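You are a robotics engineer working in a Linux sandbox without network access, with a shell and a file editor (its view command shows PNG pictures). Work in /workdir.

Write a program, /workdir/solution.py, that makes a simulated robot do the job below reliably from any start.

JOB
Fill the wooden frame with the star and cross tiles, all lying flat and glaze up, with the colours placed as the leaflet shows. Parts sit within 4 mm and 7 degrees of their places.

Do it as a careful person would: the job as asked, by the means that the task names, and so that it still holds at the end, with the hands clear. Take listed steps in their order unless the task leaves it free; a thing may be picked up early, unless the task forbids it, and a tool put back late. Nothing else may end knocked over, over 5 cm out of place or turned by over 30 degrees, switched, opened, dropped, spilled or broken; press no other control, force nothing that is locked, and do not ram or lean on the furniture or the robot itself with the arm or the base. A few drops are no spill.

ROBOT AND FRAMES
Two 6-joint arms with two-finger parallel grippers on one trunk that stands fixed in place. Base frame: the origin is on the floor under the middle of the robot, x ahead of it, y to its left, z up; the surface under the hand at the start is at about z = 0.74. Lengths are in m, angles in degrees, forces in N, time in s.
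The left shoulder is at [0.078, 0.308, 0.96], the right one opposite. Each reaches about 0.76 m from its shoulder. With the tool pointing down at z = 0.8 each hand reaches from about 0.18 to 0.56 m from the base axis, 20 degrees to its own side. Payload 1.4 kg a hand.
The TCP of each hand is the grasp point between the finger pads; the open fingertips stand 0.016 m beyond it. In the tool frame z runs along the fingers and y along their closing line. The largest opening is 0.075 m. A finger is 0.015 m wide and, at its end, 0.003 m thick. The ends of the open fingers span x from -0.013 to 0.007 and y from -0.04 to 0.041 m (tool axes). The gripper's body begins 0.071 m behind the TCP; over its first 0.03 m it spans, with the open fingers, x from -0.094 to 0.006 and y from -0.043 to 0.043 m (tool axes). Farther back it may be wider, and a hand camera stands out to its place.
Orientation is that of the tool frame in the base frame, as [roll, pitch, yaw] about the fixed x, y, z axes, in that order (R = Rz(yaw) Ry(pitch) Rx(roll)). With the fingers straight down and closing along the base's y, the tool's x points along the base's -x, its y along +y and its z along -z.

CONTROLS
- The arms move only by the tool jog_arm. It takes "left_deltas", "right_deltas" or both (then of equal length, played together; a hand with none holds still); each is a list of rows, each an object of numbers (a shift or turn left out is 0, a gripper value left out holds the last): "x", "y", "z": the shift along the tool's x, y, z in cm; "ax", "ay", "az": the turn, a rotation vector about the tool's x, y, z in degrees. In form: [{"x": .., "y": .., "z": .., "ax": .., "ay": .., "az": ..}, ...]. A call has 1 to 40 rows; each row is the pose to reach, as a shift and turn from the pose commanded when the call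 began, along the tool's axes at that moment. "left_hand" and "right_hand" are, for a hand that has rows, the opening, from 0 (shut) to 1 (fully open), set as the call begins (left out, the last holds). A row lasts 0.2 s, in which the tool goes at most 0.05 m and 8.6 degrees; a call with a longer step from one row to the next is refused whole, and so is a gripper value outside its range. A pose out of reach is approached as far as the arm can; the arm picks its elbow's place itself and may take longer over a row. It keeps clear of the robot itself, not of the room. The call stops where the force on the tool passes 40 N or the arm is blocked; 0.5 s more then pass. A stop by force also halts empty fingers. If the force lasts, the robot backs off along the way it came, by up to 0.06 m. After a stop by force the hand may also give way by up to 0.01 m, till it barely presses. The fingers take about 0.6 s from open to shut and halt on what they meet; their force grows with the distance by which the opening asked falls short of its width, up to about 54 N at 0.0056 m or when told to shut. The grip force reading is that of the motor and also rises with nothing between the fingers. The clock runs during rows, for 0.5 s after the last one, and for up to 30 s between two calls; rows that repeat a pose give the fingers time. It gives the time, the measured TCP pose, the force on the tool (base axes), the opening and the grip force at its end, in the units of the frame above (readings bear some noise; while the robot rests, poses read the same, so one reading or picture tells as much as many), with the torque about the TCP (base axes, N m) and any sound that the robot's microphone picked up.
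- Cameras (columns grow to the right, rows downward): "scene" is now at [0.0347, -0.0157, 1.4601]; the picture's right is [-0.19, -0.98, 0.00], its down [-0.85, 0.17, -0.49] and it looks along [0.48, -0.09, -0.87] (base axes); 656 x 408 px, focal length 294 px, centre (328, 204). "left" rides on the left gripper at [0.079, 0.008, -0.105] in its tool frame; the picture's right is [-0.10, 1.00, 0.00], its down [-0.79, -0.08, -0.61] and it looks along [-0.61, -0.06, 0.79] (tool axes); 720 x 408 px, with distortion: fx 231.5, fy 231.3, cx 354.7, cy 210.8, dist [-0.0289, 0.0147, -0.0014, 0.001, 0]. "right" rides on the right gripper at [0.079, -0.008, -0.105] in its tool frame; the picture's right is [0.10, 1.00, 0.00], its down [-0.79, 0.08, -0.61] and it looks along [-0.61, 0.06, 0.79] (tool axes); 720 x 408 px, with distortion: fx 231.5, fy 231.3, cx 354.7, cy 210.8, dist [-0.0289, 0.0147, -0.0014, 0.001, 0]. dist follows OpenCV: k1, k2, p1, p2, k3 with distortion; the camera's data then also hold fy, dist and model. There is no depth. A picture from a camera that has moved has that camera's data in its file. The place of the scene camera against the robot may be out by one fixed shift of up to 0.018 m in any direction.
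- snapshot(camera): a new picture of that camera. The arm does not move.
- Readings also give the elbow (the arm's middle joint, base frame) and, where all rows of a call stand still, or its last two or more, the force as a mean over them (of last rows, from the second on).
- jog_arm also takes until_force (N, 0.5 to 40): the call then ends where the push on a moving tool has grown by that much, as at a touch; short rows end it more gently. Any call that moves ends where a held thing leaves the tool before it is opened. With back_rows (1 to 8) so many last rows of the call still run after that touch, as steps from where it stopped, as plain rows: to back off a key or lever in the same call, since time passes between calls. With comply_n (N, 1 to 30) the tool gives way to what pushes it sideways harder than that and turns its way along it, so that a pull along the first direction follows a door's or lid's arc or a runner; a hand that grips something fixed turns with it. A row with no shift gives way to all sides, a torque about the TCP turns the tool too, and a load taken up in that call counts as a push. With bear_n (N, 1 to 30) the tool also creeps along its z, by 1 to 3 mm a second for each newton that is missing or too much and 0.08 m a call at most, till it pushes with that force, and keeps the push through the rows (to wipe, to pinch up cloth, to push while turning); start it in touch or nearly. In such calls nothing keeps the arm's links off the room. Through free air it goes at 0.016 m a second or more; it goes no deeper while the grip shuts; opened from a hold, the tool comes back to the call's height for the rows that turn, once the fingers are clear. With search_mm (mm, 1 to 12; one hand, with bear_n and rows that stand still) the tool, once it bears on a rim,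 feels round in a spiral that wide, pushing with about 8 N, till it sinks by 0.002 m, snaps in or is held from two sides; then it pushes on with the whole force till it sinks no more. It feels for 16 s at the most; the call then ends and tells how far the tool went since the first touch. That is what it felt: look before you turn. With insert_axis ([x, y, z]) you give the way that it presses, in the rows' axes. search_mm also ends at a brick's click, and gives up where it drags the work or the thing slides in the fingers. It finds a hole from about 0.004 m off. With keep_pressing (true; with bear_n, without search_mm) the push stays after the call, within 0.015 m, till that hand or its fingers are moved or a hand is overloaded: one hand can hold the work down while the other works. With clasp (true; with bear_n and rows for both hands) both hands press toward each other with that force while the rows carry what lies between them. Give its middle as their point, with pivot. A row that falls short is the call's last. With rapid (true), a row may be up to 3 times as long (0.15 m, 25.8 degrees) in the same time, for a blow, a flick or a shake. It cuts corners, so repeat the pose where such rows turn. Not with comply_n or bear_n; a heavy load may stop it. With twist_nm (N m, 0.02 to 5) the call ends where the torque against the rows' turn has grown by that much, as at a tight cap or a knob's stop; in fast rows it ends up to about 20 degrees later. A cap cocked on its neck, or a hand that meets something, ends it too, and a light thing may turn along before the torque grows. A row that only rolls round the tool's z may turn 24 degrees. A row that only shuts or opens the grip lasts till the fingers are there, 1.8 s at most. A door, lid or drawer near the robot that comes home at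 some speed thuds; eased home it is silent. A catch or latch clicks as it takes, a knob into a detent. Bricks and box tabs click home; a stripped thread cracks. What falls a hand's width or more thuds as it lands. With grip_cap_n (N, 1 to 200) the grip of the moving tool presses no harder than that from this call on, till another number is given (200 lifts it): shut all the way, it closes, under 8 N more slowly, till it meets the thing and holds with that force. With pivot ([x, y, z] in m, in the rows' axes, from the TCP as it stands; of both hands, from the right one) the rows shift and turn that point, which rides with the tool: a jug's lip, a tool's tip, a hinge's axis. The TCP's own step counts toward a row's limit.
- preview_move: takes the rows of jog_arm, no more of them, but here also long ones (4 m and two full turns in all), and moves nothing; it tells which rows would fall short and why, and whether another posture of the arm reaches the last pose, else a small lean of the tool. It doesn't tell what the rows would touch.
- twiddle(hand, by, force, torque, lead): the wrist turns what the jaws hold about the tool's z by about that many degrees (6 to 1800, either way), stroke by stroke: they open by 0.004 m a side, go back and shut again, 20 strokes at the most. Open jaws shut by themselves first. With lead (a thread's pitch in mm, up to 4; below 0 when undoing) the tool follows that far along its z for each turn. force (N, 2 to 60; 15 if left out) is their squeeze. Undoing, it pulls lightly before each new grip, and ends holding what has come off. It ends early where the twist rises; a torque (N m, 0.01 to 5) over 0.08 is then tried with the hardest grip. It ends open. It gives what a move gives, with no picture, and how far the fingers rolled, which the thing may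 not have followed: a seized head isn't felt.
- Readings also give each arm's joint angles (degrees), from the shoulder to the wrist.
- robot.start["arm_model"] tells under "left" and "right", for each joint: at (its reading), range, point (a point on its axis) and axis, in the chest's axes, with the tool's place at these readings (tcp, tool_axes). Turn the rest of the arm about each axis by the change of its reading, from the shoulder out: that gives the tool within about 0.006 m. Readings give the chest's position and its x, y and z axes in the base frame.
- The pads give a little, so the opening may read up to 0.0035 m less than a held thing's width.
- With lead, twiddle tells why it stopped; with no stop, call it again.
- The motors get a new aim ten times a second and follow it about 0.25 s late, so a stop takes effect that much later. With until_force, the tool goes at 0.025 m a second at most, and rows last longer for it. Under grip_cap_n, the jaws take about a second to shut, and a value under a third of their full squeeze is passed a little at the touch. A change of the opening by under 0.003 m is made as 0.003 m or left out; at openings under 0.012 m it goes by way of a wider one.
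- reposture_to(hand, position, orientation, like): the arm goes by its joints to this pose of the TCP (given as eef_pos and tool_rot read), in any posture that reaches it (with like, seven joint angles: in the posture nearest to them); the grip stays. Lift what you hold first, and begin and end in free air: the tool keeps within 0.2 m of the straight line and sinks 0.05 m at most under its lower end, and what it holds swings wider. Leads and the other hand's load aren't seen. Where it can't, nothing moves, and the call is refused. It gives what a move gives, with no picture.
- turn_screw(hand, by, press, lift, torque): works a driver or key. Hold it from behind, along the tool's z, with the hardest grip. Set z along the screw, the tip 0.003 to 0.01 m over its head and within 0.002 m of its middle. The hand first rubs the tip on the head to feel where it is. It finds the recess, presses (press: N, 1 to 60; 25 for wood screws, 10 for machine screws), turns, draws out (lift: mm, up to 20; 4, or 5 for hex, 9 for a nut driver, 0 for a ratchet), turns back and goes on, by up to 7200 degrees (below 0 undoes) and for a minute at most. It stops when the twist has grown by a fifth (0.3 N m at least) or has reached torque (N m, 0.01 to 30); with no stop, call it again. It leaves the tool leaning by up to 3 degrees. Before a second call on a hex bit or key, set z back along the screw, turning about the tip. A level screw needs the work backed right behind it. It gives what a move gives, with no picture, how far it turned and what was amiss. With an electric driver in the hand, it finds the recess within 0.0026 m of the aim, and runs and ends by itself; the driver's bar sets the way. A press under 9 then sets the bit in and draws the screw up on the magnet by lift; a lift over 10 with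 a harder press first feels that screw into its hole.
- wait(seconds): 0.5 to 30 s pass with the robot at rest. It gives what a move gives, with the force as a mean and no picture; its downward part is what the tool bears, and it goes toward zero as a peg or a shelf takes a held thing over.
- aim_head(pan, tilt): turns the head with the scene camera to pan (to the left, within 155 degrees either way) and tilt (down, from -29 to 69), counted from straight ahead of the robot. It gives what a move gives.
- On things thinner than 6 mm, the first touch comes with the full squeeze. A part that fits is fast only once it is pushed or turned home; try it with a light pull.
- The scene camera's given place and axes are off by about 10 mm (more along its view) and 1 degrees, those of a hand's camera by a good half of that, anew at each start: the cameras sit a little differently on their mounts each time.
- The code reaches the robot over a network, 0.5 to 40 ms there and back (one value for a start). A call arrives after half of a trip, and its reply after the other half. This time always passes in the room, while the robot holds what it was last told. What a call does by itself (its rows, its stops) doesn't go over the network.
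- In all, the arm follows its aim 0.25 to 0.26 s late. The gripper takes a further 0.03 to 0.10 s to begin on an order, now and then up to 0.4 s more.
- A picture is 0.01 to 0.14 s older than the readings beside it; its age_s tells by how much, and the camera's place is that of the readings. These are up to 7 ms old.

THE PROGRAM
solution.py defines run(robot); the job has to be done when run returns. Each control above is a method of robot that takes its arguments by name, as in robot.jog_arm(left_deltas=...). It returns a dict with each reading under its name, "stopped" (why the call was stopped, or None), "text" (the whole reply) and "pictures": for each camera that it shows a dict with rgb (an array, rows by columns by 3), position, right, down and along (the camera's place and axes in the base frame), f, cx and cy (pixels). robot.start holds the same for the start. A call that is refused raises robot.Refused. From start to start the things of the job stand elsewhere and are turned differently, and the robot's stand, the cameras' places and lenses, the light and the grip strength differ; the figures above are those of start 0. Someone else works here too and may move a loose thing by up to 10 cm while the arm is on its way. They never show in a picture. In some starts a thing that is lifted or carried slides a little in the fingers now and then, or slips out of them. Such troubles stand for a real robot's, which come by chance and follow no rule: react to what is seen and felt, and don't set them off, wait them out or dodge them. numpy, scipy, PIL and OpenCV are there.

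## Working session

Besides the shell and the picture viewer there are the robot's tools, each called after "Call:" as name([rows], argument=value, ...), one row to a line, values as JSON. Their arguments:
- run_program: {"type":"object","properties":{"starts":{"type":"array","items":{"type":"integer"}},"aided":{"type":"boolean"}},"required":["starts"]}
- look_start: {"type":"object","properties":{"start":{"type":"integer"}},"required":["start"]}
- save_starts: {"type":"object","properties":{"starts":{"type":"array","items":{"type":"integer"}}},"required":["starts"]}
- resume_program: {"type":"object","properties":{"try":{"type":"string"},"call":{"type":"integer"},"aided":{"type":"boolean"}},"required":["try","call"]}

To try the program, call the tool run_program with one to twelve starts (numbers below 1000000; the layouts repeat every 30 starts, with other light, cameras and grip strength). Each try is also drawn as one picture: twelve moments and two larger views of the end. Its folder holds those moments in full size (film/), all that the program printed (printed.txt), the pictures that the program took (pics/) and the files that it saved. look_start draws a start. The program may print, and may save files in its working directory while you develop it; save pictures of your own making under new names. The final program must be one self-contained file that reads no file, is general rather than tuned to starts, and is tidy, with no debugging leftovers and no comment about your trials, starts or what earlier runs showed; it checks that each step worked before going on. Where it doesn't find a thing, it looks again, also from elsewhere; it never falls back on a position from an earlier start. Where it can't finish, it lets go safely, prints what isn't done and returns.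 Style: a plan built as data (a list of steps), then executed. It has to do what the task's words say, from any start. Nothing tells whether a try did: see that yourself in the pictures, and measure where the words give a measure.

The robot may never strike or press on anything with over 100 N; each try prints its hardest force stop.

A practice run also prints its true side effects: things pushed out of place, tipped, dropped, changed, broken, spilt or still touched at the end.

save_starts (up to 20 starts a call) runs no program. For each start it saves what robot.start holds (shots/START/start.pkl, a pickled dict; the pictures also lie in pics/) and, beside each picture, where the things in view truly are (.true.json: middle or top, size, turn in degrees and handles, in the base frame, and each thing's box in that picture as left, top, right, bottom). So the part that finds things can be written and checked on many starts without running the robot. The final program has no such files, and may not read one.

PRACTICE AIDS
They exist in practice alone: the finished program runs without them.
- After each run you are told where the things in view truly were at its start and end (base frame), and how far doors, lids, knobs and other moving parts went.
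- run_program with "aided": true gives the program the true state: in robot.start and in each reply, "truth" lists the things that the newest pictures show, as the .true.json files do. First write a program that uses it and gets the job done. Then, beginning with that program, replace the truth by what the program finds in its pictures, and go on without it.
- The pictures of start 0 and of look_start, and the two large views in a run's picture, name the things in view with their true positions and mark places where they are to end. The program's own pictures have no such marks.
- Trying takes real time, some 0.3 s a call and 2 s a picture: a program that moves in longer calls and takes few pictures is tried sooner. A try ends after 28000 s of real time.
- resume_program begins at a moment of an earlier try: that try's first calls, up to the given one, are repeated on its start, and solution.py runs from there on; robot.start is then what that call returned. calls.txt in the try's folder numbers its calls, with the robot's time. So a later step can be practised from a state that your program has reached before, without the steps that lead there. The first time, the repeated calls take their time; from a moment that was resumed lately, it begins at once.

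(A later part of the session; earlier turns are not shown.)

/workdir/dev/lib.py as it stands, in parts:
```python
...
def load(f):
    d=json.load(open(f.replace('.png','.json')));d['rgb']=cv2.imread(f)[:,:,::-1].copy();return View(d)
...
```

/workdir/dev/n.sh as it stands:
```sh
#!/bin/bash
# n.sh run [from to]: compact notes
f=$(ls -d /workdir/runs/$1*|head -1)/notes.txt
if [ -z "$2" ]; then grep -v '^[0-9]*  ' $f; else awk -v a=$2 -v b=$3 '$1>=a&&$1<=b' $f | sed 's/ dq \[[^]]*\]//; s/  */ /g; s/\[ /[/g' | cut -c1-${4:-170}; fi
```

```bash
cd /workdir; dev/n.sh 020 440 580 | grep -v ' held ' | cut -c1-170
```

```text
440 move l 3 want [0.0 0.2 0.0 -0.6 -0.8 0.6] err [-0.0 -0.2 0.0 0.5 0.8 -0.5] rtz [-1.8 -2.9 1.2] bias [-0.0 -0.2 -0.1 -0.6 -0.6 0.3]
441 frame (335 4 775.0 -8.4) sc 0.53 seen 0.71 OFF [-1.7 -3.2 8.8 0.1 0.1 0.4] miss 3.8
442 move l 3 want [0.0 0.2 0.0 -0.6 -0.8 0.5] err [-0.1 -0.1 -0.0 0.6 0.7 -0.2] rtz [-2.0 -2.9 1.1] bias [-0.0 -0.1 -0.1 -0.9 -0.9 0.4]
443 frame (335 3 775.0 -8.4) sc 0.53 seen 0.71 OFF [-2.0 -3.3 8.8 0.1 0.1 -0.0] miss 3.8
444 move l 3 want [0.0 0.2 0.0 -0.6 -0.9 0.1] err [-0.1 -0.2 -0.0 0.5 0.4 -0.1] rtz [-1.8 -1.9 1.4] bias [-0.0 -0.0 -0.1 -1.2 -1.1 0.5]
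445 frame (335 4 775.0 -8.4) sc 0.53 seen 0.71 OFF [-1.8 -2.5 8.7 0.6 0.2 0.0] miss 3.0
446 move l 8 want [0.0 0.0 0.0 0.0 0.0 0.0] err [-0.2 -0.1 -0.1 -0.3 -0.5 -0.0] rtz [1.8 0.4 0.5] bias [-0.0 -0.0 -0.1 -1.2 -1.1 0.5]
449 frame (335 5 775.0 -8.5) sc 0.54 seen 0.90 
449 MEASURE star (-32 0 0.0 0.0) [-0.8 -0.9 -0.1 0.1 0.5 -0.6] sc 0.88 0.89 askew [-1.2 -0.7 0.6 0.2 2.5 -0.8]
451 spot 3 sy(475 340 759.3 23.2) ht(383 -230 756.8 3.2) ht(477 -323 756.3 -171.0)
451 ROUTE 0.5
451 PICK left star yellow (475 340 759.3 23.2) tilt 5 w 55 op 75 cost 0.1 q [5 48 85 42 90 4]
453 spot 2 ht(383 -230 756.8 3.2) ht(477 -323 756.3 -171.0)
453 TROUBLE in approach things have changed about the tile sc 0.38
454 move l 8 want [0.0 0.0 0.0 0.0 0.0 0.0] err [-0.1 0.1 0.0 -0.1 -0.1 -0.0] rtz [-0.0 -0.5 -0.5] bias [-0.0 -0.0 -0.0 -0.1 -0.1 0.1]
455 move l 8 want [0.0 0.0 0.0 0.0 0.0 0.0] err [-0.1 -0.0 0.0 -0.0 0.0 0.0] rtz [-0.0 -0.5 -0.1] bias [-0.0 -0.0 -0.0 -0.1 -0.1 0.1]
459 spot 3 sw(476 341 762.0 23.7) ht(383 -230 756.8 3.2) ht(477 -323 756.3 -171.0)
461 spot 3 sy(476 339 761.9 23.4) ht(383 -230 756.8 3.2) ht(477 -323 756.3 -171.0)
461 ROUTE 0.9
461 PICK left star yellow (476 339 761.9 23.4) tilt 10 w 55 op 75 cost 0.1 q [5 44 92 34 91 4]
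463 spot 2 ht(383 -230 756.8 3.2) ht(477 -323 756.3 -171.0)
463 TROUBLE in approach things have changed about the tile sc 0.14
464 move l 8 want [0.0 0.0 0.0 0.0 0.0 0.0] err [-0.0 0.0 0.0 -0.0 -0.0 -0.1] rtz [-0.0 -0.2 -0.2] bias [-0.0 -0.0 -0.0 -0.0 -0.0 0.0]
465 move l 8 want [0.0 0.0 0.0 0.0 0.0 0.0] err [0.0 0.0 0.0 -0.0 0.0 0.0] rtz [-0.0 0.0 -0.1] bias [-0.0 -0.0 -0.0 -0.0 -0.0 0.0]
470 SURVEY (325 -9 775.0 -8.7)
470 WORK PLACE (335 -10 775.0 -8.0)
472 spot 3 sy(473 339 761.2 24.1) ht(383 -230 756.8 3.2) ht(477 -323 756.3 -171.0)
472 ROUTE 0.8
472 PICK left star yellow (473 339 761.2 24.1) tilt 10 w 55 op 75 cost 0.2 q [6 44 93 36 84 -40]
474 spot 3 sy(476 343 764.3 25.3) ht(383 -230 756.8 3.2) ht(477 -323 756.3 -171.0)
475 move l 8 want [0.1 3.1 1.7 -5.5 -0.2 -0.5] err [-0.1 0.4 -0.6 0.3 -0.2 -0.0] rtz [1.8 0.3 -0.2] bias [0.0 -0.2 0.3 -0.1 0.1 0.0]
476 tile (477 344 764.2 25.2) sc 0.73 seen 1.00 OFF [0.8 -1.3 14.6 0.1 -0.2 0.1]
477 move l 3 want [0.0 2.1 0.0 -1.3 -0.3 0.1] err [-0.0 -0.2 0.2 -0.5 0.0 0.2] rtz [1.8 -0.1 0.7] bias [0.0 -0.1 -0.0 0.1 0.1 -0.1]
478 tile (477 343 764.8 25.1) sc 0.68 seen 1.00 OFF [2.4 -0.1 -0.5 0.6 -0.3 -0.1]
479 move l 3 want [0.0 0.0 0.0 0.5 0.2 -0.1] err [-0.1 0.1 -0.1 0.0 0.2 -0.4] rtz [0.6 -1.4 -0.3] bias [0.0 -0.1 -0.0 0.1 -0.0 0.1]
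480 tile (477 342 765.4 25.5) sc 0.70 seen 1.00 OFF [1.0 0.1 -1.3 0.2 0.1 -0.1]
481 move l 8 want [0.0 0.0 0.0 0.0 0.0 0.0] err [0.0 -0.1 0.1 0.4 0.3 0.1] rtz [-2.1 -0.7 0.5] bias [0.0 -0.1 -0.0 0.1 -0.0 0.1]
483 INSERT (-32 -64 0.0 -90.0) aside [-1.3 1.2] q [-57 44 89 38 93 19]
485 frame (335 5 775.0 -8.4) sc 0.61 seen 0.51 OFF [-8.8 -10.3 32.1 -1.4 2.7 -1.8] miss 15.2
486 move l 8 want [0.6 0.5 1.2 -4.7 0.5 -1.3] err [-0.1 0.4 -0.5 0.2 0.2 -0.2] rtz [1.2 -1.1 -0.9] bias [0.1 -0.3 0.3 -0.0 -0.1 0.1]
487 frame (336 5 775.0 -8.0) sc 0.59 seen 0.48 OFF [1.6 -2.8 23.4 -0.5 -0.4 -0.6] miss 3.7
488 move l 3 want [0.0 0.4 0.0 -0.0 -1.1 -0.4] err [-0.1 0.2 0.1 -0.1 -0.1 -0.1] rtz [-1.2 -0.8 -2.1] bias [0.1 -0.4 0.3 -0.0 -0.1 0.2]
489 frame (336 5 775.0 -8.0) sc 0.59 seen 0.48 OFF [-1.7 -2.5 18.4 -0.5 0.8 0.1] miss 3.3
490 move l 3 want [0.0 -0.3 0.0 -0.1 -0.2 0.1] err [-0.0 0.1 0.0 -0.1 -0.0 0.2] rtz [-0.3 -0.0 -1.0] bias [0.1 -0.4 0.3 0.0 -0.0 0.1]
491 frame (335 5 775.0 -8.1) sc 0.59 seen 0.48 OFF [-2.0 -1.6 18.7 -0.1 1.0 -0.0] miss 2.8
492 move l 3 want [0.0 1.4 0.0 -1.2 0.1 -0.1] err [-0.1 -1.1 0.2 0.2 0.2 -0.2] rtz [1.2 -1.6 7.2] bias [0.1 -0.4 0.3 0.0 -0.0 0.1]
493 frame (335 4 775.0 -8.0) sc 0.60 seen 0.47 OFF [0.3 0.0 17.2 0.3 0.5 0.0] miss 0.2
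494 move l 3 want [0.0 -0.5 0.0 0.7 0.0 0.0] err [0.1 -0.3 0.2 -0.2 0.2 0.0] rtz [0.9 0.0 1.3] bias [0.1 -0.3 -0.1 0.1 -0.1 0.1]
495 frame (336 5 775.0 -8.3) sc 0.59 seen 0.48 OFF [-0.2 -1.3 20.8 -0.1 0.7 0.1] miss 1.4
496 move l 3 want [0.2 1.7 0.0 -0.9 0.4 0.3] err [-0.1 -0.9 -0.1 0.6 -0.0 0.0] rtz [0.9 -0.7 7.3] bias [0.1 -0.3 -0.1 0.1 -0.1 0.1]
497 frame (336 5 775.0 -8.3) sc 0.60 seen 0.48 OFF [-0.4 -1.7 17.1 -0.6 0.6 -0.0] miss 1.9
498 move l 3 want [0.0 1.2 0.0 -0.9 -0.1 0.0] err [-0.1 -1.2 0.0 0.8 -0.0 -0.0] rtz [-0.1 -0.3 8.6] bias [0.1 -0.3 -0.1 0.1 -0.1 0.1]
499 frame (336 5 775.0 -8.3) sc 0.60 seen 0.47 OFF [-0.3 -1.5 17.0 -0.4 0.3 -0.3] miss 1.8
500 move l 3 want [0.0 1.2 0.0 -0.7 -0.7 -0.2] err [-0.1 -1.1 -0.1 0.7 0.5 -0.3] rtz [1.0 -2.2 8.5] bias [0.1 -0.3 -0.1 0.1 -0.1 0.1]
501 frame (336 5 775.0 -8.2) sc 0.61 seen 0.47 OFF [-0.1 -1.4 17.1 -0.6 0.3 0.1] miss 1.7
502 move l 3 want [0.0 -0.5 0.0 0.5 -0.6 0.2] err [-0.0 0.3 0.0 0.1 0.0 0.0] rtz [-1.5 -0.4 -2.0] bias [0.1 -0.4 -0.1 0.1 -0.2 0.1]
503 frame (336 5 775.0 -8.4) sc 0.61 seen 0.48 OFF [-3.3 -1.5 17.7 -0.8 1.1 0.1] miss 4.0
504 move l 3 want [-0.3 -0.1 2.5 -3.7 0.1 -0.2] err [0.1 -0.9 -0.5 1.1 0.2 -0.0] rtz [1.0 0.1 8.3] bias [0.1 -0.4 -0.1 0.1 -0.2 0.1]
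505 frame (335 4 775.0 -8.4) sc 0.61 seen 0.48 OFF [-1.8 -0.3 17.1 0.5 -0.1 -0.0] miss 1.8
506 move l 3 want [0.0 -0.5 0.0 0.6 0.7 -0.1] err [0.1 0.2 -0.0 0.2 0.1 -0.1] rtz [-1.2 0.6 -1.0] bias [0.1 -0.5 -0.1 -0.0 -0.2 0.2]
507 frame (335 5 775.0 -8.4) sc 0.61 seen 0.48 OFF [-1.9 -4.0 19.2 -0.4 -0.0 0.4] miss 4.7
508 move l 3 want [0.0 1.5 0.0 -1.8 -0.5 0.5] err [-0.1 -0.1 0.0 0.5 -0.3 0.2] rtz [-2.1 0.4 0.5] bias [0.1 -0.5 -0.1 -0.0 -0.2 0.2]
509 frame (335 5 775.0 -8.4) sc 0.61 seen 0.47 OFF [-1.6 -1.4 10.2 -0.3 0.3 -0.6] miss 2.5
510 move l 3 want [0.0 0.0 0.0 -0.5 -0.1 -0.6] err [0.0 0.0 -0.1 0.5 -0.0 0.2] rtz [-1.8 0.5 0.2] bias [0.1 -0.5 -0.1 -0.3 -0.2 0.1]
511 frame (335 5 775.0 -8.2) sc 0.61 seen 0.47 OFF [-1.6 -1.2 10.2 -0.1 0.2 -0.5] miss 2.4
512 move l 3 want [0.0 0.0 0.0 -0.5 -0.1 -0.5] err [-0.1 -0.0 -0.0 0.5 -0.1 0.1] rtz [-2.0 -0.6 0.4] bias [0.1 -0.5 -0.1 -0.5 -0.1 0.0]
513 frame (335 4 775.0 -8.6) sc 0.61 seen 0.47 OFF [-1.5 -1.1 10.2 -0.3 0.4 0.0] miss 2.0
514 move l 3 want [0.0 0.0 0.0 -0.4 0.1 0.0] err [-0.0 -0.0 -0.0 0.4 0.1 -0.1] rtz [-1.8 -0.8 0.2] bias [0.1 -0.5 -0.1 -0.8 -0.2 0.0]
515 frame (335 4 775.0 -8.4) sc 0.61 seen 0.47 OFF [-1.5 -1.2 10.3 -0.4 0.3 -0.3] miss 2.1
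516 move l 3 want [0.0 0.0 0.0 -0.4 -0.0 -0.2] err [0.0 -0.1 0.1 0.4 -0.2 -0.0] rtz [-2.0 0.9 0.3] bias [0.1 -0.5 -0.1 -1.0 -0.1 0.0]
517 frame (335 5 775.0 -8.4) sc 0.61 seen 0.47 OFF [-1.4 -1.1 10.1 -0.3 0.1 -0.1] miss 2.0
518 move l 8 want [0.0 0.0 0.0 0.0 0.0 0.0] err [-0.1 0.0 -0.1 -0.3 -0.3 -0.0] rtz [1.9 0.4 0.5] bias [0.1 -0.5 -0.1 -1.0 -0.1 0.0]
521 frame (336 4 775.0 -8.6) sc 0.63 seen 0.61 
521 MEASURE star (-32 -64 0.0 0.0) [-0.3 -0.7 -0.2 0.4 0.0 -0.4] sc 0.78 0.77 askew [-0.1 -1.1 -1.0 1.2 -0.0 -0.2]
521 ROUTE 1.0
521 PICK right half teal (477 -323 756.3 -171.0) tilt 5 w 31 op 51 cost 0.6 q [-7 43 96 40 95 74]
524 spot 2 ht(471 -321 756.0 -170.6) ht(383 -230 756.8 3.2)
525 move r 8 want [-0.3 4.0 4.0 -8.3 -0.0 -0.1] err [-0.2 0.2 -0.3 0.2 0.0 -0.1] rtz [0.7 -1.4 -0.3] bias [0.1 -0.1 0.1 -0.1 0.0 0.0]
526 tile (472 -322 756.4 -171.0) sc 0.75 seen 1.00 OFF [-1.0 -0.5 12.3 -0.0 0.1 0.4]
527 move r 3 want [0.0 1.8 0.0 -1.1 0.2 0.4] err [-0.0 0.0 0.1 -0.1 -0.1 -0.3] rtz [-0.1 0.1 -0.3] bias [0.1 -0.1 0.1 -0.0 0.1 0.2]
528 tile (472 -321 756.9 -171.1) sc 0.73 seen 1.00 OFF [0.2 -0.0 -1.4 -0.3 -0.2 0.4]
529 move r 8 want [0.0 0.0 0.0 0.0 0.0 0.0] err [-0.0 0.0 -0.1 0.1 -0.0 0.1] rtz [0.2 0.1 0.4] bias [0.1 -0.1 0.1 -0.0 0.1 0.2]
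531 INSERT (-64 32 0.0 0.0) aside [-0.3 -0.8] q [57 44 90 43 88 -23]
533 frame (325 -11 775.0 -9.5) sc 0.63 seen 0.63 OFF [0.6 -8.0 32.6 -1.8 0.5 -1.3] miss 9.2
534 move r 8 want [0.5 0.4 1.2 -3.4 -0.3 -0.8] err [-0.1 0.4 -0.1 -0.1 -0.0 0.0] rtz [-0.2 -0.4 -2.7] bias [0.1 -0.3 0.1 0.1 0.0 0.1]
535 frame (325 -11 775.0 -9.6) sc 0.63 seen 0.59 OFF [1.0 -1.2 21.2 0.3 -0.1 0.0] miss 1.6
536 move r 3 want [0.0 0.0 0.0 0.0 -0.4 0.1] err [-0.0 -0.1 0.2 -0.0 -0.1 0.3] rtz [-0.8 0.4 -0.0] bias [0.1 -0.3 -0.3 0.1 0.1 -0.1]
537 frame (325 -11 775.0 -9.7) sc 0.62 seen 0.59 OFF [-0.7 -0.9 21.2 1.0 0.1 0.1] miss 1.0
538 move r 3 want [0.0 1.8 0.0 -1.2 0.2 0.1] err [0.0 -0.5 -0.1 0.6 0.2 0.3] rtz [-0.5 0.0 4.3] bias [0.1 -0.3 -0.3 0.1 0.1 -0.1]
539 frame (326 -12 775.0 -9.7) sc 0.61 seen 0.58 OFF [-0.2 -3.0 15.5 1.3 -0.1 -0.2] miss 2.8
540 move r 3 want [0.3 1.0 -2.9 3.1 0.4 0.1] err [0.1 -0.2 0.4 -0.2 0.3 -0.0] rtz [-1.1 -0.2 -0.0] bias [0.0 -0.2 -0.5 0.2 -0.1 -0.0]
541 frame (326 -11 775.0 -9.6) sc 0.62 seen 0.58 OFF [0.8 -1.8 19.8 -0.1 -0.5 -0.0] miss 2.1
542 move r 3 want [0.0 0.0 0.0 -0.1 -0.5 -0.0] err [-0.0 -0.0 -0.1 -0.0 -0.1 0.1] rtz [0.8 0.1 0.5] bias [0.0 -0.2 -0.5 0.2 -0.0 -0.0]
543 frame (326 -11 775.0 -9.6) sc 0.62 seen 0.58 OFF [0.4 -0.6 20.2 0.0 -0.5 -0.2] miss 0.9
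544 move r 3 want [0.0 1.2 0.0 -0.7 -0.4 -0.2] err [0.0 -0.1 0.0 0.4 -0.2 0.2] rtz [-1.3 0.9 0.9] bias [0.0 -0.2 -0.5 0.2 -0.0 -0.0]
545 frame (326 -12 775.0 -9.6) sc 0.61 seen 0.58 OFF [-2.0 -1.1 12.9 -0.5 -0.0 0.3] miss 2.4
546 move r 3 want [0.0 0.0 0.0 -0.4 0.5 0.3] err [0.0 0.0 -0.3 0.6 0.0 -0.1] rtz [-0.9 0.1 1.1] bias [0.0 -0.2 -0.1 -0.1 -0.0 0.0]
547 frame (326 -11 775.0 -9.7) sc 0.61 seen 0.58 OFF [-0.6 -0.5 13.5 -0.6 -0.4 0.1] miss 0.9
548 move r 8 want [0.0 0.0 0.0 0.0 0.0 0.0] err [0.0 -0.0 0.1 -0.1 0.0 0.1] rtz [0.1 0.3 -0.1] bias [0.0 -0.2 -0.1 -0.1 -0.0 0.0]
551 frame (327 -12 775.0 -9.6) sc 0.62 seen 0.70 
551 MEASURE half (-64 32 0.0 0.0) [-0.5 2.7 -0.8 -1.9 3.2 0.6] sc 0.67 0.75 askew [-0.5 2.7 -0.8 -1.9 3.2 0.6]
551 ROUTE 1.0
551 PICK right half teal (383 -230 756.8 3.2) tilt 5 w 31 op 51 cost 0.7 q [16 33 113 32 85 -77]
553 spot 1 ht(376 -237 755.9 3.1)
554 move r 8 want [-0.7 3.6 5.3 -8.8 0.1 -0.8] err [0.1 0.5 -0.4 0.3 0.1 0.0] rtz [0.1 0.0 -1.4] bias [-0.0 -0.3 0.2 -0.2 -0.1 -0.0]
555 tile (376 -236 755.9 2.8) sc 0.81 seen 1.00 OFF [2.2 -1.6 12.7 -0.1 0.2 0.2]
556 move r 3 want [0.3 2.2 0.0 -1.4 -0.1 0.5] err [0.1 -0.1 0.1 -0.5 -0.3 0.2] rtz [1.4 1.8 0.3] bias [-0.1 -0.2 0.2 0.1 0.1 -0.1]
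557 tile (375 -234 756.0 2.9) sc 0.76 seen 1.00 OFF [1.9 -1.2 0.1 0.2 0.8 -0.4]
558 move r 3 want [0.4 0.0 0.0 0.4 0.3 0.1] err [-0.3 -0.1 0.1 0.4 0.0 0.0] rtz [-2.4 -1.7 0.3] bias [0.0 -0.2 0.2 -0.2 0.1 -0.1]
559 tile (375 -234 756.1 3.2) sc 0.75 seen 1.00 OFF [-0.8 -1.4 0.7 -0.1 1.5 -0.6]
560 move r 3 want [0.4 -0.9 1.6 -2.2 0.2 -0.2] err [-0.0 0.0 -0.1 -0.1 0.3 -0.1] rtz [1.1 -1.1 0.4] bias [0.1 -0.2 0.2 -0.1 -0.1 -0.1]
561 tile (375 -234 756.5 3.1) sc 0.76 seen 1.00 OFF [0.5 -0.6 -0.6 -0.1 -0.1 0.1]
562 move r 8 want [0.0 0.0 0.0 0.0 0.0 0.0] err [-0.0 -0.1 0.2 -0.1 -0.1 0.1] rtz [-0.8 -0.1 -0.3] bias [0.1 -0.2 0.2 -0.1 -0.1 -0.1]
564 INSERT (-64 -32 0.0 0.0) aside [-0.3 -0.5] q [53 32 110 33 88 -27]
566 frame (327 -14 775.0 -9.4) sc 0.62 seen 0.79 OFF [-3.3 0.5 43.3 -0.4 -0.2 -0.1] miss 3.3
567 move r 8 want [-0.7 2.1 1.8 -4.1 -0.4 -0.8] err [0.1 0.2 -0.2 0.1 -0.1 0.1] rtz [0.2 1.1 -0.5] bias [-0.0 -0.2 0.2 -0.1 0.0 -0.1]
568 frame (328 -15 775.0 -9.5) sc 0.61 seen 0.74 OFF [-1.7 0.9 23.2 -0.0 -0.1 0.7] miss 2.2
569 move r 3 want [0.0 0.5 0.0 -0.2 0.7 0.6] err [0.1 0.2 0.1 -0.0 -0.1 -0.3] rtz [-1.5 0.4 -1.9] bias [-0.0 -0.3 0.2 -0.1 0.0 0.1]
570 frame (328 -15 775.0 -9.5) sc 0.60 seen 0.69 OFF [-1.5 -1.2 18.2 -0.6 -0.3 0.3] miss 2.1
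571 move r 3 want [0.0 -0.4 0.0 0.0 0.3 0.3] err [-0.0 0.0 0.0 0.0 -0.0 0.3] rtz [-0.7 0.3 -0.4] bias [-0.0 -0.4 0.2 -0.1 0.1 -0.1]
572 frame (328 -15 775.0 -9.5) sc 0.60 seen 0.70 OFF [-0.9 -0.8 19.6 -0.3 -0.4 -0.4] miss 1.3
573 move r 3 want [0.0 2.0 0.0 -1.5 -0.0 -0.4] err [0.0 -0.1 0.1 -0.1 -0.2 0.1] rtz [-0.0 0.8 0.4] bias [-0.0 -0.4 0.2 -0.1 0.1 -0.1]
574 frame (327 -15 775.0 -9.4) sc 0.59 seen 0.65 OFF [-0.2 -0.2 8.9 -0.7 -0.4 -0.1] miss 0.5
575 move r 8 want [0.0 0.0 0.0 0.0 0.0 0.0] err [0.1 -0.1 0.1 0.0 0.0 -0.1] rtz [-0.3 0.3 0.2] bias [-0.0 -0.4 0.2 -0.1 0.1 -0.1]
578 frame (329 -14 775.0 -9.4) sc 0.63 seen 0.85 
578 MEASURE half (-64 -32 0.0 0.0) [0.3 -2.0 -0.1 -0.0 0.2 -0.1] sc 0.85 0.73 askew [0.7 -1.0 2.2 23.1 4.1 -1.8]
```

```bash
cd /workdir; cat dev/ov.py; ls runs/020_start1 | head; ls runs/020_start1/pics | wc -l; du -sh runs; df -h /workdir | tail -1; cat dev/t13.py; cat dev/t14.py; cat dev/t15.py
```

```text
# ov.py run cols scale box|auto|all|tile n...
exec(open('/workdir/dev/lib.py').read())
L,F,P=runlog(sys.argv[1]);ims=[];mode=sys.argv[4]
COL={'frame':(0,0,255),'tile':(255,0,255),'held':(255,0,255),'laid':(0,255,255),'bad':(255,255,0)}
for n in map(int,sys.argv[5:]):
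    n=min(k for k in P if k>=n);v=load(P[n]);v.image=255*(v.image/255)**.8
    items=[(f['edges'].astype(float),f['pose'],COL[f['kind']]) for f in F if f['n']==n and f['kind'] not in os.environ.get('HIDE','')]
    if mode=='tile' and items:
        f=[f for f in F if f['n']==n];f=([x for x in f if x['kind']!='frame'] or f)[0];c=v.project(apply(f['pose'],f['edges'][:,:3].astype(float))).mean(0);box=np.maximum(np.r_[c-[95,80],c+[95,70]],0)
    else: box=None if mode=='all' or (not items and mode in('auto','tile')) else 'auto' if mode=='auto' else tuple(map(int,mode.split(',')))
    ims.append(label(overlay(v,items,float(sys.argv[3]),box,'scene' not in P[n]),str(n)))
sheet(ims,'/workdir/dev/a.png',int(sys.argv[2]))
calls.txt
film
film.png
log.pkl
notes.txt
pics
printed.txt
solution.py
506
392M	runs
/dev/vda        252G  2.0G   80G   3% /
# spot test on hand pictures taken before any tile was moved
exec(open('/workdir/dev/lib.py').read())
def truth(s):
    T={}
    for f in glob.glob(f'/workdir/shots/{s}/pics/*.true.json'):
        for t in json.load(open(f))['things']:
            if t['name'].endswith(' tile'): T[tuple(t['centre'])]=t
    return list(T.values())
def name(t): w=t['name'].split();return ('half','teal') if w[0]=='half' else ('cross','teal') if w[0]=='cross' else ('star',w[0])
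def fake(f,side,err=np.zeros(6),cam=None):
    v=load(f);arm=Arm.__new__(Arm);arm.side=side
    given=rigid(np.transpose([[-.1,1,0],[-.79,-.08,-.61],[-.61,-.06,.79]] if side=='left' else [[.1,1,0],[-.79,.08,-.61],[-.61,.06,.79]]),[.079,.008*(1 if side=='left' else -1),-.105]);given[:3,:3]=Rotation.from_matrix(given[:3,:3]).as_matrix()
    arm.joints=backward(side,v.pose@inv(given));arm.camera=given if cam is None else cam;arm.error=err;arm.doubt=np.diag(np.array([.3,1,1,1,1,.3])*DEG)**2;arm.opening=.075
    arm.picture=lambda:v;return arm,arm.look()
if __name__=='__main__':
  run=sys.argv[1];L,F,P=runlog(run);start=glob.glob(f'/workdir/runs/{run}*')[0].split('start')[-1];T=truth(start);tot=Counter()
  for n,f in P.items():
    if not int(sys.argv[2])<=n<=int(sys.argv[3]) or 'scene' in f: continue
    side='left' if 'left' in f else 'right';prev=[x for x in F if x.get('side')==side and x['n']<=n]
    if not prev: continue
    x=prev[-1];a0,_=fake(P[x['n']],side);err=backward(side,x['tool'])-a0.joints
    arm,v=fake(f,side,err,x['cam']);job=Job.__new__(Job);job.tiles=[];job.is_loose=lambda *a:True;arm.frame=np.eye(4)
    look=v.pose[:3,3]+.55*v.pose[:3,2]*(.763-v.pose[2,3])/v.pose[2,2];t0=time.time();job.spot(arm,v,look[:2],.2);s=''
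    for t in job.tiles:
        m=min(T,key=lambda u:norm(np.array(u['centre'][:2])-t.pose[:2,3]));d=norm(np.array(m['centre'][:2])-t.pose[:2,3])
        k='ok' if d<.035 and name(m)==(t.kind,t.colour) else 'WRONG' if d<.035 else 'GHOST';tot[k]+=1
        if k!='ok': s+=' %s:%s%s(%.0f,%.0f)'%(k,t.kind[0],t.colour[0],*t.pose[:2,3]*1e3)
    for u in T:
        c=np.r_[u['centre'][:2],.763]
        if norm(c-v.pose[:3,3])<.27 and v.shows(v.pixels(c+raised(rectangle(.03,.03)))[None]).all() and not any(norm(t.pose[:2,3]-c[:2])<.035 for t in job.tiles): s+=' MISS:%s%s(%.0f,%.0f)'%(name(u)[0][0],name(u)[1][0],*c[:2]*1e3);tot['miss']+=1
    if s: print(n,side[0],len(job.tiles),s)
  print(dict(tot),'%.1fs'%(time.time()-t0))
__name__='x';exec(open('/workdir/dev/t13.py').read())
run=sys.argv[1];L,F,P=runlog(run);ims=[]
for n in map(int,sys.argv[2:]):
    f=P[n];side='left' if 'left' in f else 'right';x=[x for x in F if x.get('side')==side and x['n']<=n][-1]
    a0,_=fake(P[x['n']],side);err=backward(side,x['tool'])-a0.joints;arm,v=fake(f,side,err,x['cam'])
    job=Job.__new__(Job);job.tiles=[];job.is_loose=lambda *a:True;arm.frame=np.eye(4)
    look=v.pose[:3,3]+.55*v.pose[:3,2]*(.763-v.pose[2,3])/v.pose[2,2];job.spot(arm,v,look[:2],.2)
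    print(n,np.round(err/DEG,1),[(t.kind[0]+t.colour[0],int(t.pose[2,3]*1e3)) for t in job.tiles])
    ims.append(label(overlay(v,[(tile_shape(t.kind,t.colour).top,inv(v.pose)@t.pose,(255,0,255)) for t in job.tiles],1),str(n)))
sheet(ims,'/workdir/dev/a.png',2)
exec(open('/workdir/dev/lib.py').read())
laid=[]
for k,c,*p in LEAFLET:
    s=slot_pose(*p);t0=time.time();print(k,p,leeway(Shape(frame_prisms(laid)),k,s)[:2]*1e3,end='; ');laid.append(Tile(k,c,s))
print(time.time()-t0)
L,F,P=runlog('014');ims=[]
for f in F:
    if f['kind']!='laid': continue
    fr=[x for x in F if x['n']==f['n'] and x['kind']=='frame'][0];v=load(P[f['n']]);v.pose=np.eye(4)
    for finger in fingers(.075):
        for part in (finger[:2],finger[1:]): v.cover(apply(inv(f['cam']),part.reshape(-1,3)),2)
    job=Job.__new__(Job);job.laid=[Tile(*x) for x in fr['laid']]+[Tile(*f['tile'],f['slot'])];job.update_shape();arm=Arm.__new__(Arm);arm.frame=fr['pose']
    sc=[];bf=best_fit
    def best_fit(*a): r=bf(*a);sc.append(r);return r
    r=job.measure(arm,v,job.laid[-1]);best_fit=bf
    print(f['n'],untwist(inv(f['slot'])@r)/np.repeat([MM,DEG],3),[round(x.score,2) for x in sc],untwist(inv(arm.frame@f['slot'])@sc[1].pose)/np.repeat([MM,DEG],3))
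```

```bash
cd /workdir; rm -f dev/a.png; python3 - <<'E'
import cv2,glob,numpy as np
ims=[]
for n in (451,453,459,461,463,474):
    f=glob.glob('runs/020_start1/pics/%03d_*.png'%n)+glob.glob('runs/020_start1/pics/%03d_*.jpg'%n)
    print(n,f)
    im=cv2.imread(f[0]); ims.append(im)
cv2.imwrite('dev/a.png',np.vstack([np.hstack(ims[:2]),np.hstack(ims[2:4]),np.hstack(ims[4:])]))
E
```

```text
451 ['runs/020_start1/pics/451_left.png']
453 ['runs/020_start1/pics/453_left.png']
459 []Traceback (most recent call last):
  File "<stdin>", line 6, in <module>
IndexError: list index out of range
```

```bash
cd /workdir; cat dev/lib.py; ls runs/020_start1/pics | grep png | awk -F_ '$1>=450&&$1<=476' | tr '\n' ' '; rm -f dev/a.png; python3 - <<'E'
import cv2,glob,numpy as np
ims=[]
for f in sorted(glob.glob('runs/020_start1/pics/4[5-7]*left.png')):
    n=int(f.split('/')[-1][:3])
    if 451<=n<=474: ims.append(cv2.putText(cv2.imread(f),str(n),(10,30),0,1,(0,0,255),2))
ims=ims[:6]
while len(ims)<6: ims.append(ims[0]*0)
cv2.imwrite('dev/a.png',np.vstack([np.hstack(ims[:2]),np.hstack(ims[2:4]),np.hstack(ims[4:])]))
E
```

```text
import json,glob,pickle,sys,os,time
def src(*names):
    return '\n'.join(open('/workdir/src/'+f).read() for f in sorted(os.listdir('/workdir/src')) if f.endswith('.py') and (not names or f[0] in names))
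exec(src(*os.environ.get('PARTS','')))
np.set_printoptions(precision=2,suppress=True,linewidth=200)
def load(f):
    d=json.load(open(f.replace('.png','.json')));d['rgb']=cv2.imread(f)[:,:,::-1].copy();return View(d)
def overlay(v,items,sc=2,box=None,flip=True):
    im=cv2.resize(v.image[:,:,::-1].astype(np.uint8),None,fx=sc,fy=sc,interpolation=cv2.INTER_CUBIC);allp=[]
    for edges,pose,col in items:
        px=v.project(apply(pose,edges[:,:3]));ok=v.shows(px[None])[0];allp.append(px)
        for p,o in zip(px,ok):
            cv2.circle(im,tuple(((p+.5)*sc*16-8).astype(int).tolist()),int(6*sc) if o else 6,col if o else (128,128,128),-1,cv2.LINE_AA,4)
    if isinstance(box,str):
        a=np.vstack(allp);box=np.r_[np.maximum(a.min(0)-20,0),a.max(0)+20]
    if box is not None:
        b=(np.array(box)*sc).astype(int);im=im[b[1]:b[3],b[0]:b[2]]
    return im[::-1,::-1].copy() if flip else im
def label(im,t): cv2.putText(im,t,(4,16),0,.5,(0,0,0),3);cv2.putText(im,t,(4,16),0,.5,(0,255,255),1);return im
def sheet(ims,f,cols=2):
    h=max(i.shape[0] for i in ims);w=max(i.shape[1] for i in ims)
    ims=[np.pad(i,((0,h-i.shape[0]),(0,w-i.shape[1]),(0,0))) for i in ims]
    while len(ims)%cols: ims.append(np.zeros_like(ims[0]))
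    cv2.imwrite(f,np.vstack([np.hstack(ims[i:i+cols]) for i in range(0,len(ims),cols)]))
def runlog(run):
    run=glob.glob(f'/workdir/runs/{run}*')[0];L,F=pickle.load(open(run+'/log.pkl','rb'))
    files=[f for f in sorted(glob.glob(run+'/pics/*.png'),key=lambda f:int(f.split('/')[-1].split('_')[0])) if not f.split('/')[-1].startswith('000_')]
    ns=[n for n,l in enumerate(L) if l[0]=='snapshot']
    return L,F,dict(zip(ns,files))
451_left.png 453_left.png 455_left.png 458_left.png 460_left.png 463_left.png 465_left.png 467_left.png 469_left.png 471_left.png 473_left.png 475_left.png 
```

View /workdir/dev/a.png

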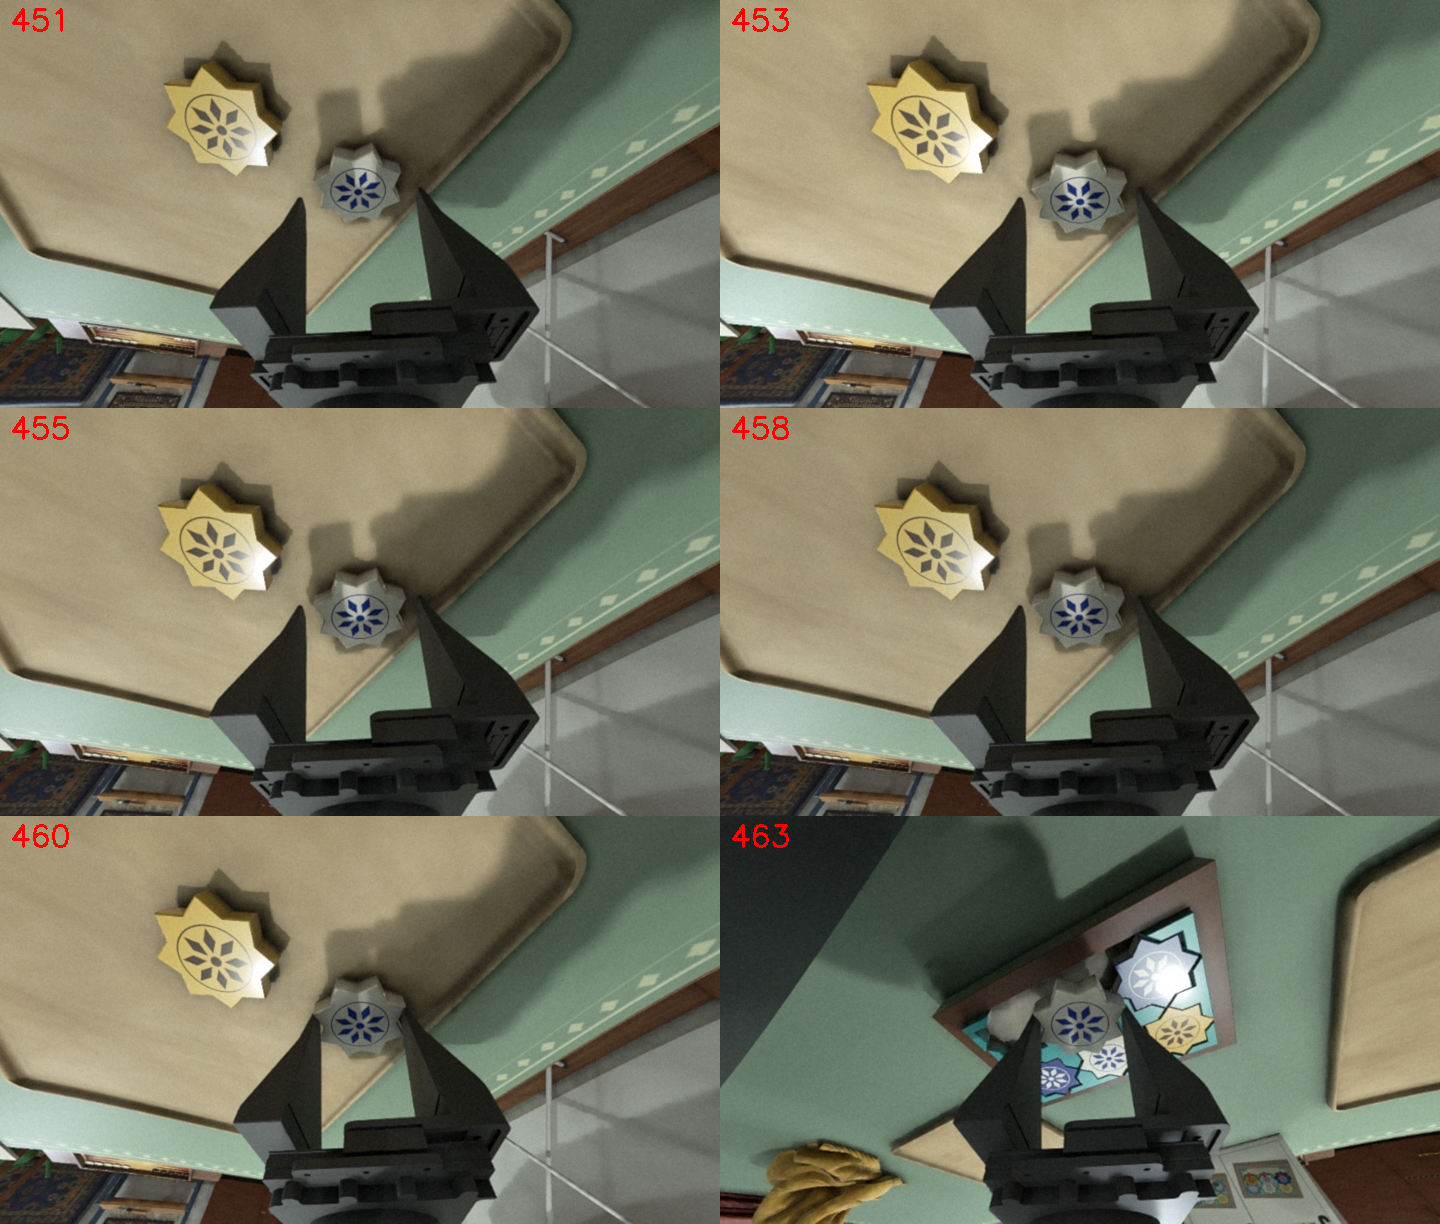

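```bash
cd /workdir; rm -f dev/a.png; HIDE=frame,bad,laid,tile,held python3 dev/ov.py 020 5 2 280,120,440,280 451 453 459 461 463 472 474 476 478 480
```

```text
(no output)
```

View /workdir/dev/a.png

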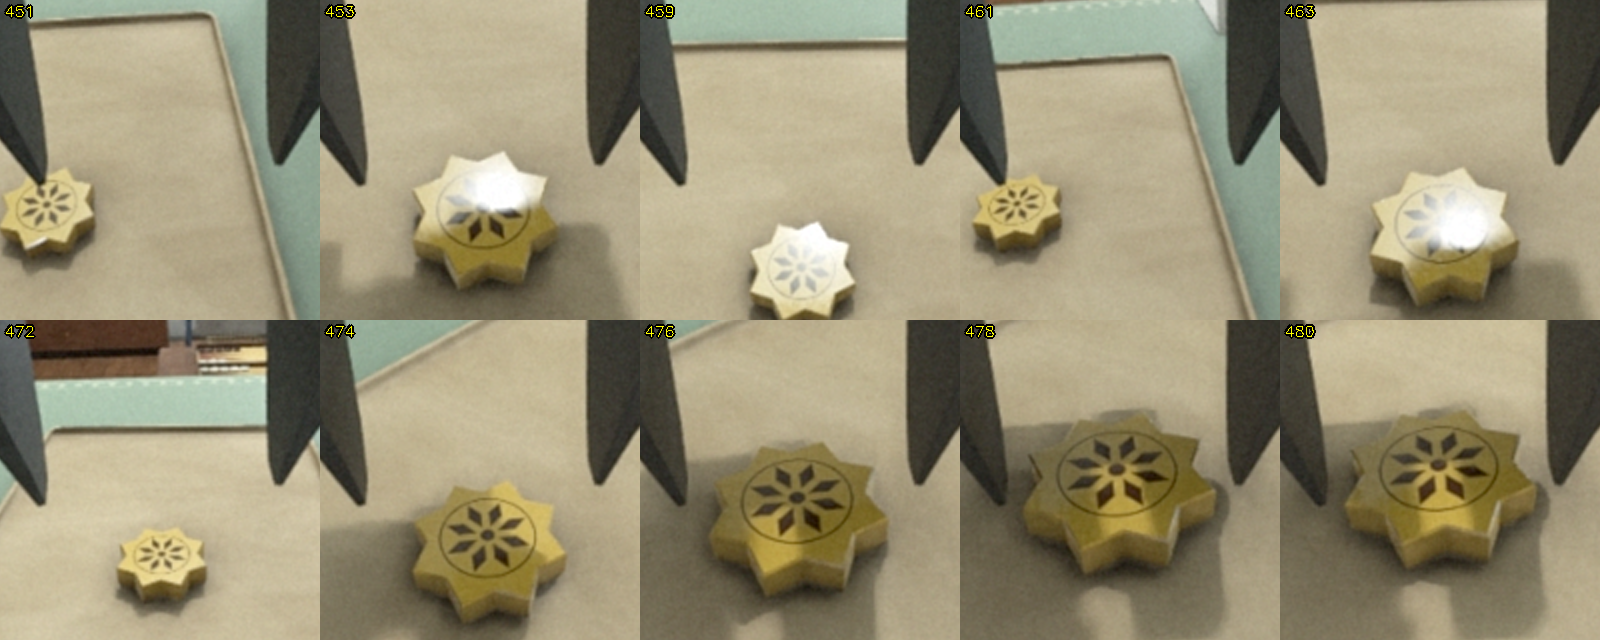

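```bash
cd /workdir; python3 - <<'E'
import json,glob
d=json.load(open(glob.glob('shots/1/pics/*scene*.true.json')[0]))
for t in d['things'][:30]:
    if 'frame' in t['name'] or 'yellow' in t['name'] or 'half' in t['name']: print(t)
print([k for k in d if k!='things'])
E
cat dev/x4.py | head -40; cat runs/020_start1/printed.txt; head -5 runs/020_start1/calls.txt
```

```text
{'name': 'tile frame', 'centre': [0.453, -0.017, 0.757], 'size': [0.229, 0.165, 0.035], 'yaw': -104.0, 'tilt': 0, 'foot_top_z': [0.74, 0.775], 'box': [313, 173, 406, 250]}
{'name': 'yellow star tile', 'centre': [0.475, 0.335, 0.754], 'size': [0.063, 0.063, 0.017], 'yaw': -66.0, 'tilt': 0, 'foot_top_z': [0.746, 0.763], 'box': [234, 187, 245, 197]}
{'name': 'yellow star tile', 'centre': [0.39, 0.339, 0.754], 'size': [0.063, 0.063, 0.017], 'yaw': -53.0, 'tilt': 0, 'foot_top_z': [0.746, 0.763], 'box': [223, 202, 240, 223]}
{'name': 'half cross tile', 'centre': [0.408, -0.218, 0.754], 'size': [0.062, 0.031, 0.017], 'yaw': -85.0, 'tilt': 0, 'foot_top_z': [0.746, 0.763], 'box': [423, 226, 447, 239]}
{'name': 'half cross tile', 'centre': [0.408, -0.399, 0.754], 'size': [0.062, 0.031, 0.017], 'yaw': -98.0, 'tilt': 0, 'foot_top_z': [0.746, 0.763], 'box': [491, 235, 517, 250]}
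{'name': 'half cross tile', 'centre': [0.407, -0.304, 0.754], 'size': [0.062, 0.031, 0.017], 'yaw': -20.0, 'tilt': 0, 'foot_top_z': [0.746, 0.763], 'box': [466, 229, 476, 241]}
{'name': 'half cross tile', 'centre': [0.459, -0.395, 0.754], 'size': [0.062, 0.031, 0.017], 'yaw': 85.0, 'tilt': 0, 'foot_top_z': [0.746, 0.763], 'box': [486, 216, 511, 230]}
{'name': 'half cross tile', 'centre': [0.469, -0.311, 0.754], 'size': [0.062, 0.031, 0.017], 'yaw': 100.0, 'tilt': 0, 'foot_top_z': [0.746, 0.763]}
{'name': 'half cross tile', 'centre': [0.474, -0.226, 0.754], 'size': [0.062, 0.031, 0.017], 'yaw': 175.0, 'tilt': 0, 'foot_top_z': [0.746, 0.763], 'box': [430, 212, 440, 220]}
['time_s']

AIM=np.array([-0.7828092611666891, 0.823378165525545, 1.29265739260065, 0.934897026416464, 1.5421777201896456, -0.19390653867418137])
def _run(robot):
    Arm.synchronise,sync=(lambda s:None),Arm.synchronise
    arm=Arm(robot,'left');arm.aim=forward('left',AIM);base=arm.joints+np.array([0,-3,-3,6,0,0])*DEG

    import re
    def sync():
        arm.aim=forward('left',base);arm.note(robot.reposture_to(hand='left',position=arm.aim[:3,3].tolist(),orientation=Rotation.from_matrix(arm.aim[:3,:3]).as_euler('xyz',degrees=True).tolist()))
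    def to(q,rest=3): arm.command([forward('left',q)]*rest)


    def rep(q):
        arm.aim=forward('left',q);r=robot.reposture_to(hand='left',position=arm.aim[:3,3].tolist(),orientation=Rotation.from_matrix(arm.aim[:3,:3]).as_euler('xyz',degrees=True).tolist());arm.note(r);return r
    def ramp(q,n,rest=2):
        a=backward('left',arm.aim);arm.command([forward('left',a+(q-a)*min(1,i/n)) for i in range(1,n+rest+1)])
    sync();d=np.array([1,2.5,2.5,-2.5,1.5,1.5])*DEG
    def lag(): return (backward('left',arm.aim)-arm.joints)/DEG
    def cyc(t,f,n=6):
        X=[]
        for k in range(n): f(base-d);a=lag();f(base+d);X.append(np.r_[a,lag()])
        X=np.array(X);print(t,'mean',np.round(X.mean(0),2).tolist(),'sd',np.round(X.std(0),2).tolist(),'j3',np.round(X[:,[2,8]].ravel(),1).tolist(),_last['clock'])

    def tail(q):
        a=backward('left',arm.aim);arm.command([forward('left',a+(q-a)*s) for s in [.35,.7]+list(np.linspace(.7,1,21)[1:])+[1,1]])
    def rep2(q): rep(q);arm.note(robot.wait(seconds=.5))
    def mixed(q):
        a=backward('left',arm.aim);rep(a+(q-a)*.7);ramp(q,8)
    cyc('tail',tail,7);sync()
    cyc('rep+wait',rep2,4)
    cyc('rep+ramp8',mixed,6)
    print(rep(base)['text'][:300])
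lay('cross', 'teal', 0, 1, 0): things have changed about the tile
lay('star', 'yellow', -1, -2, 0): things have changed about the tile
lay('star', 'yellow', -1, -2, 0): things have changed about the tile
1 0.8 s reposture_to
2 1.5 s reposture_to
3 4.4 s jog_arm
4 7.6 s jog_arm
5 8.7 s aim_head
```

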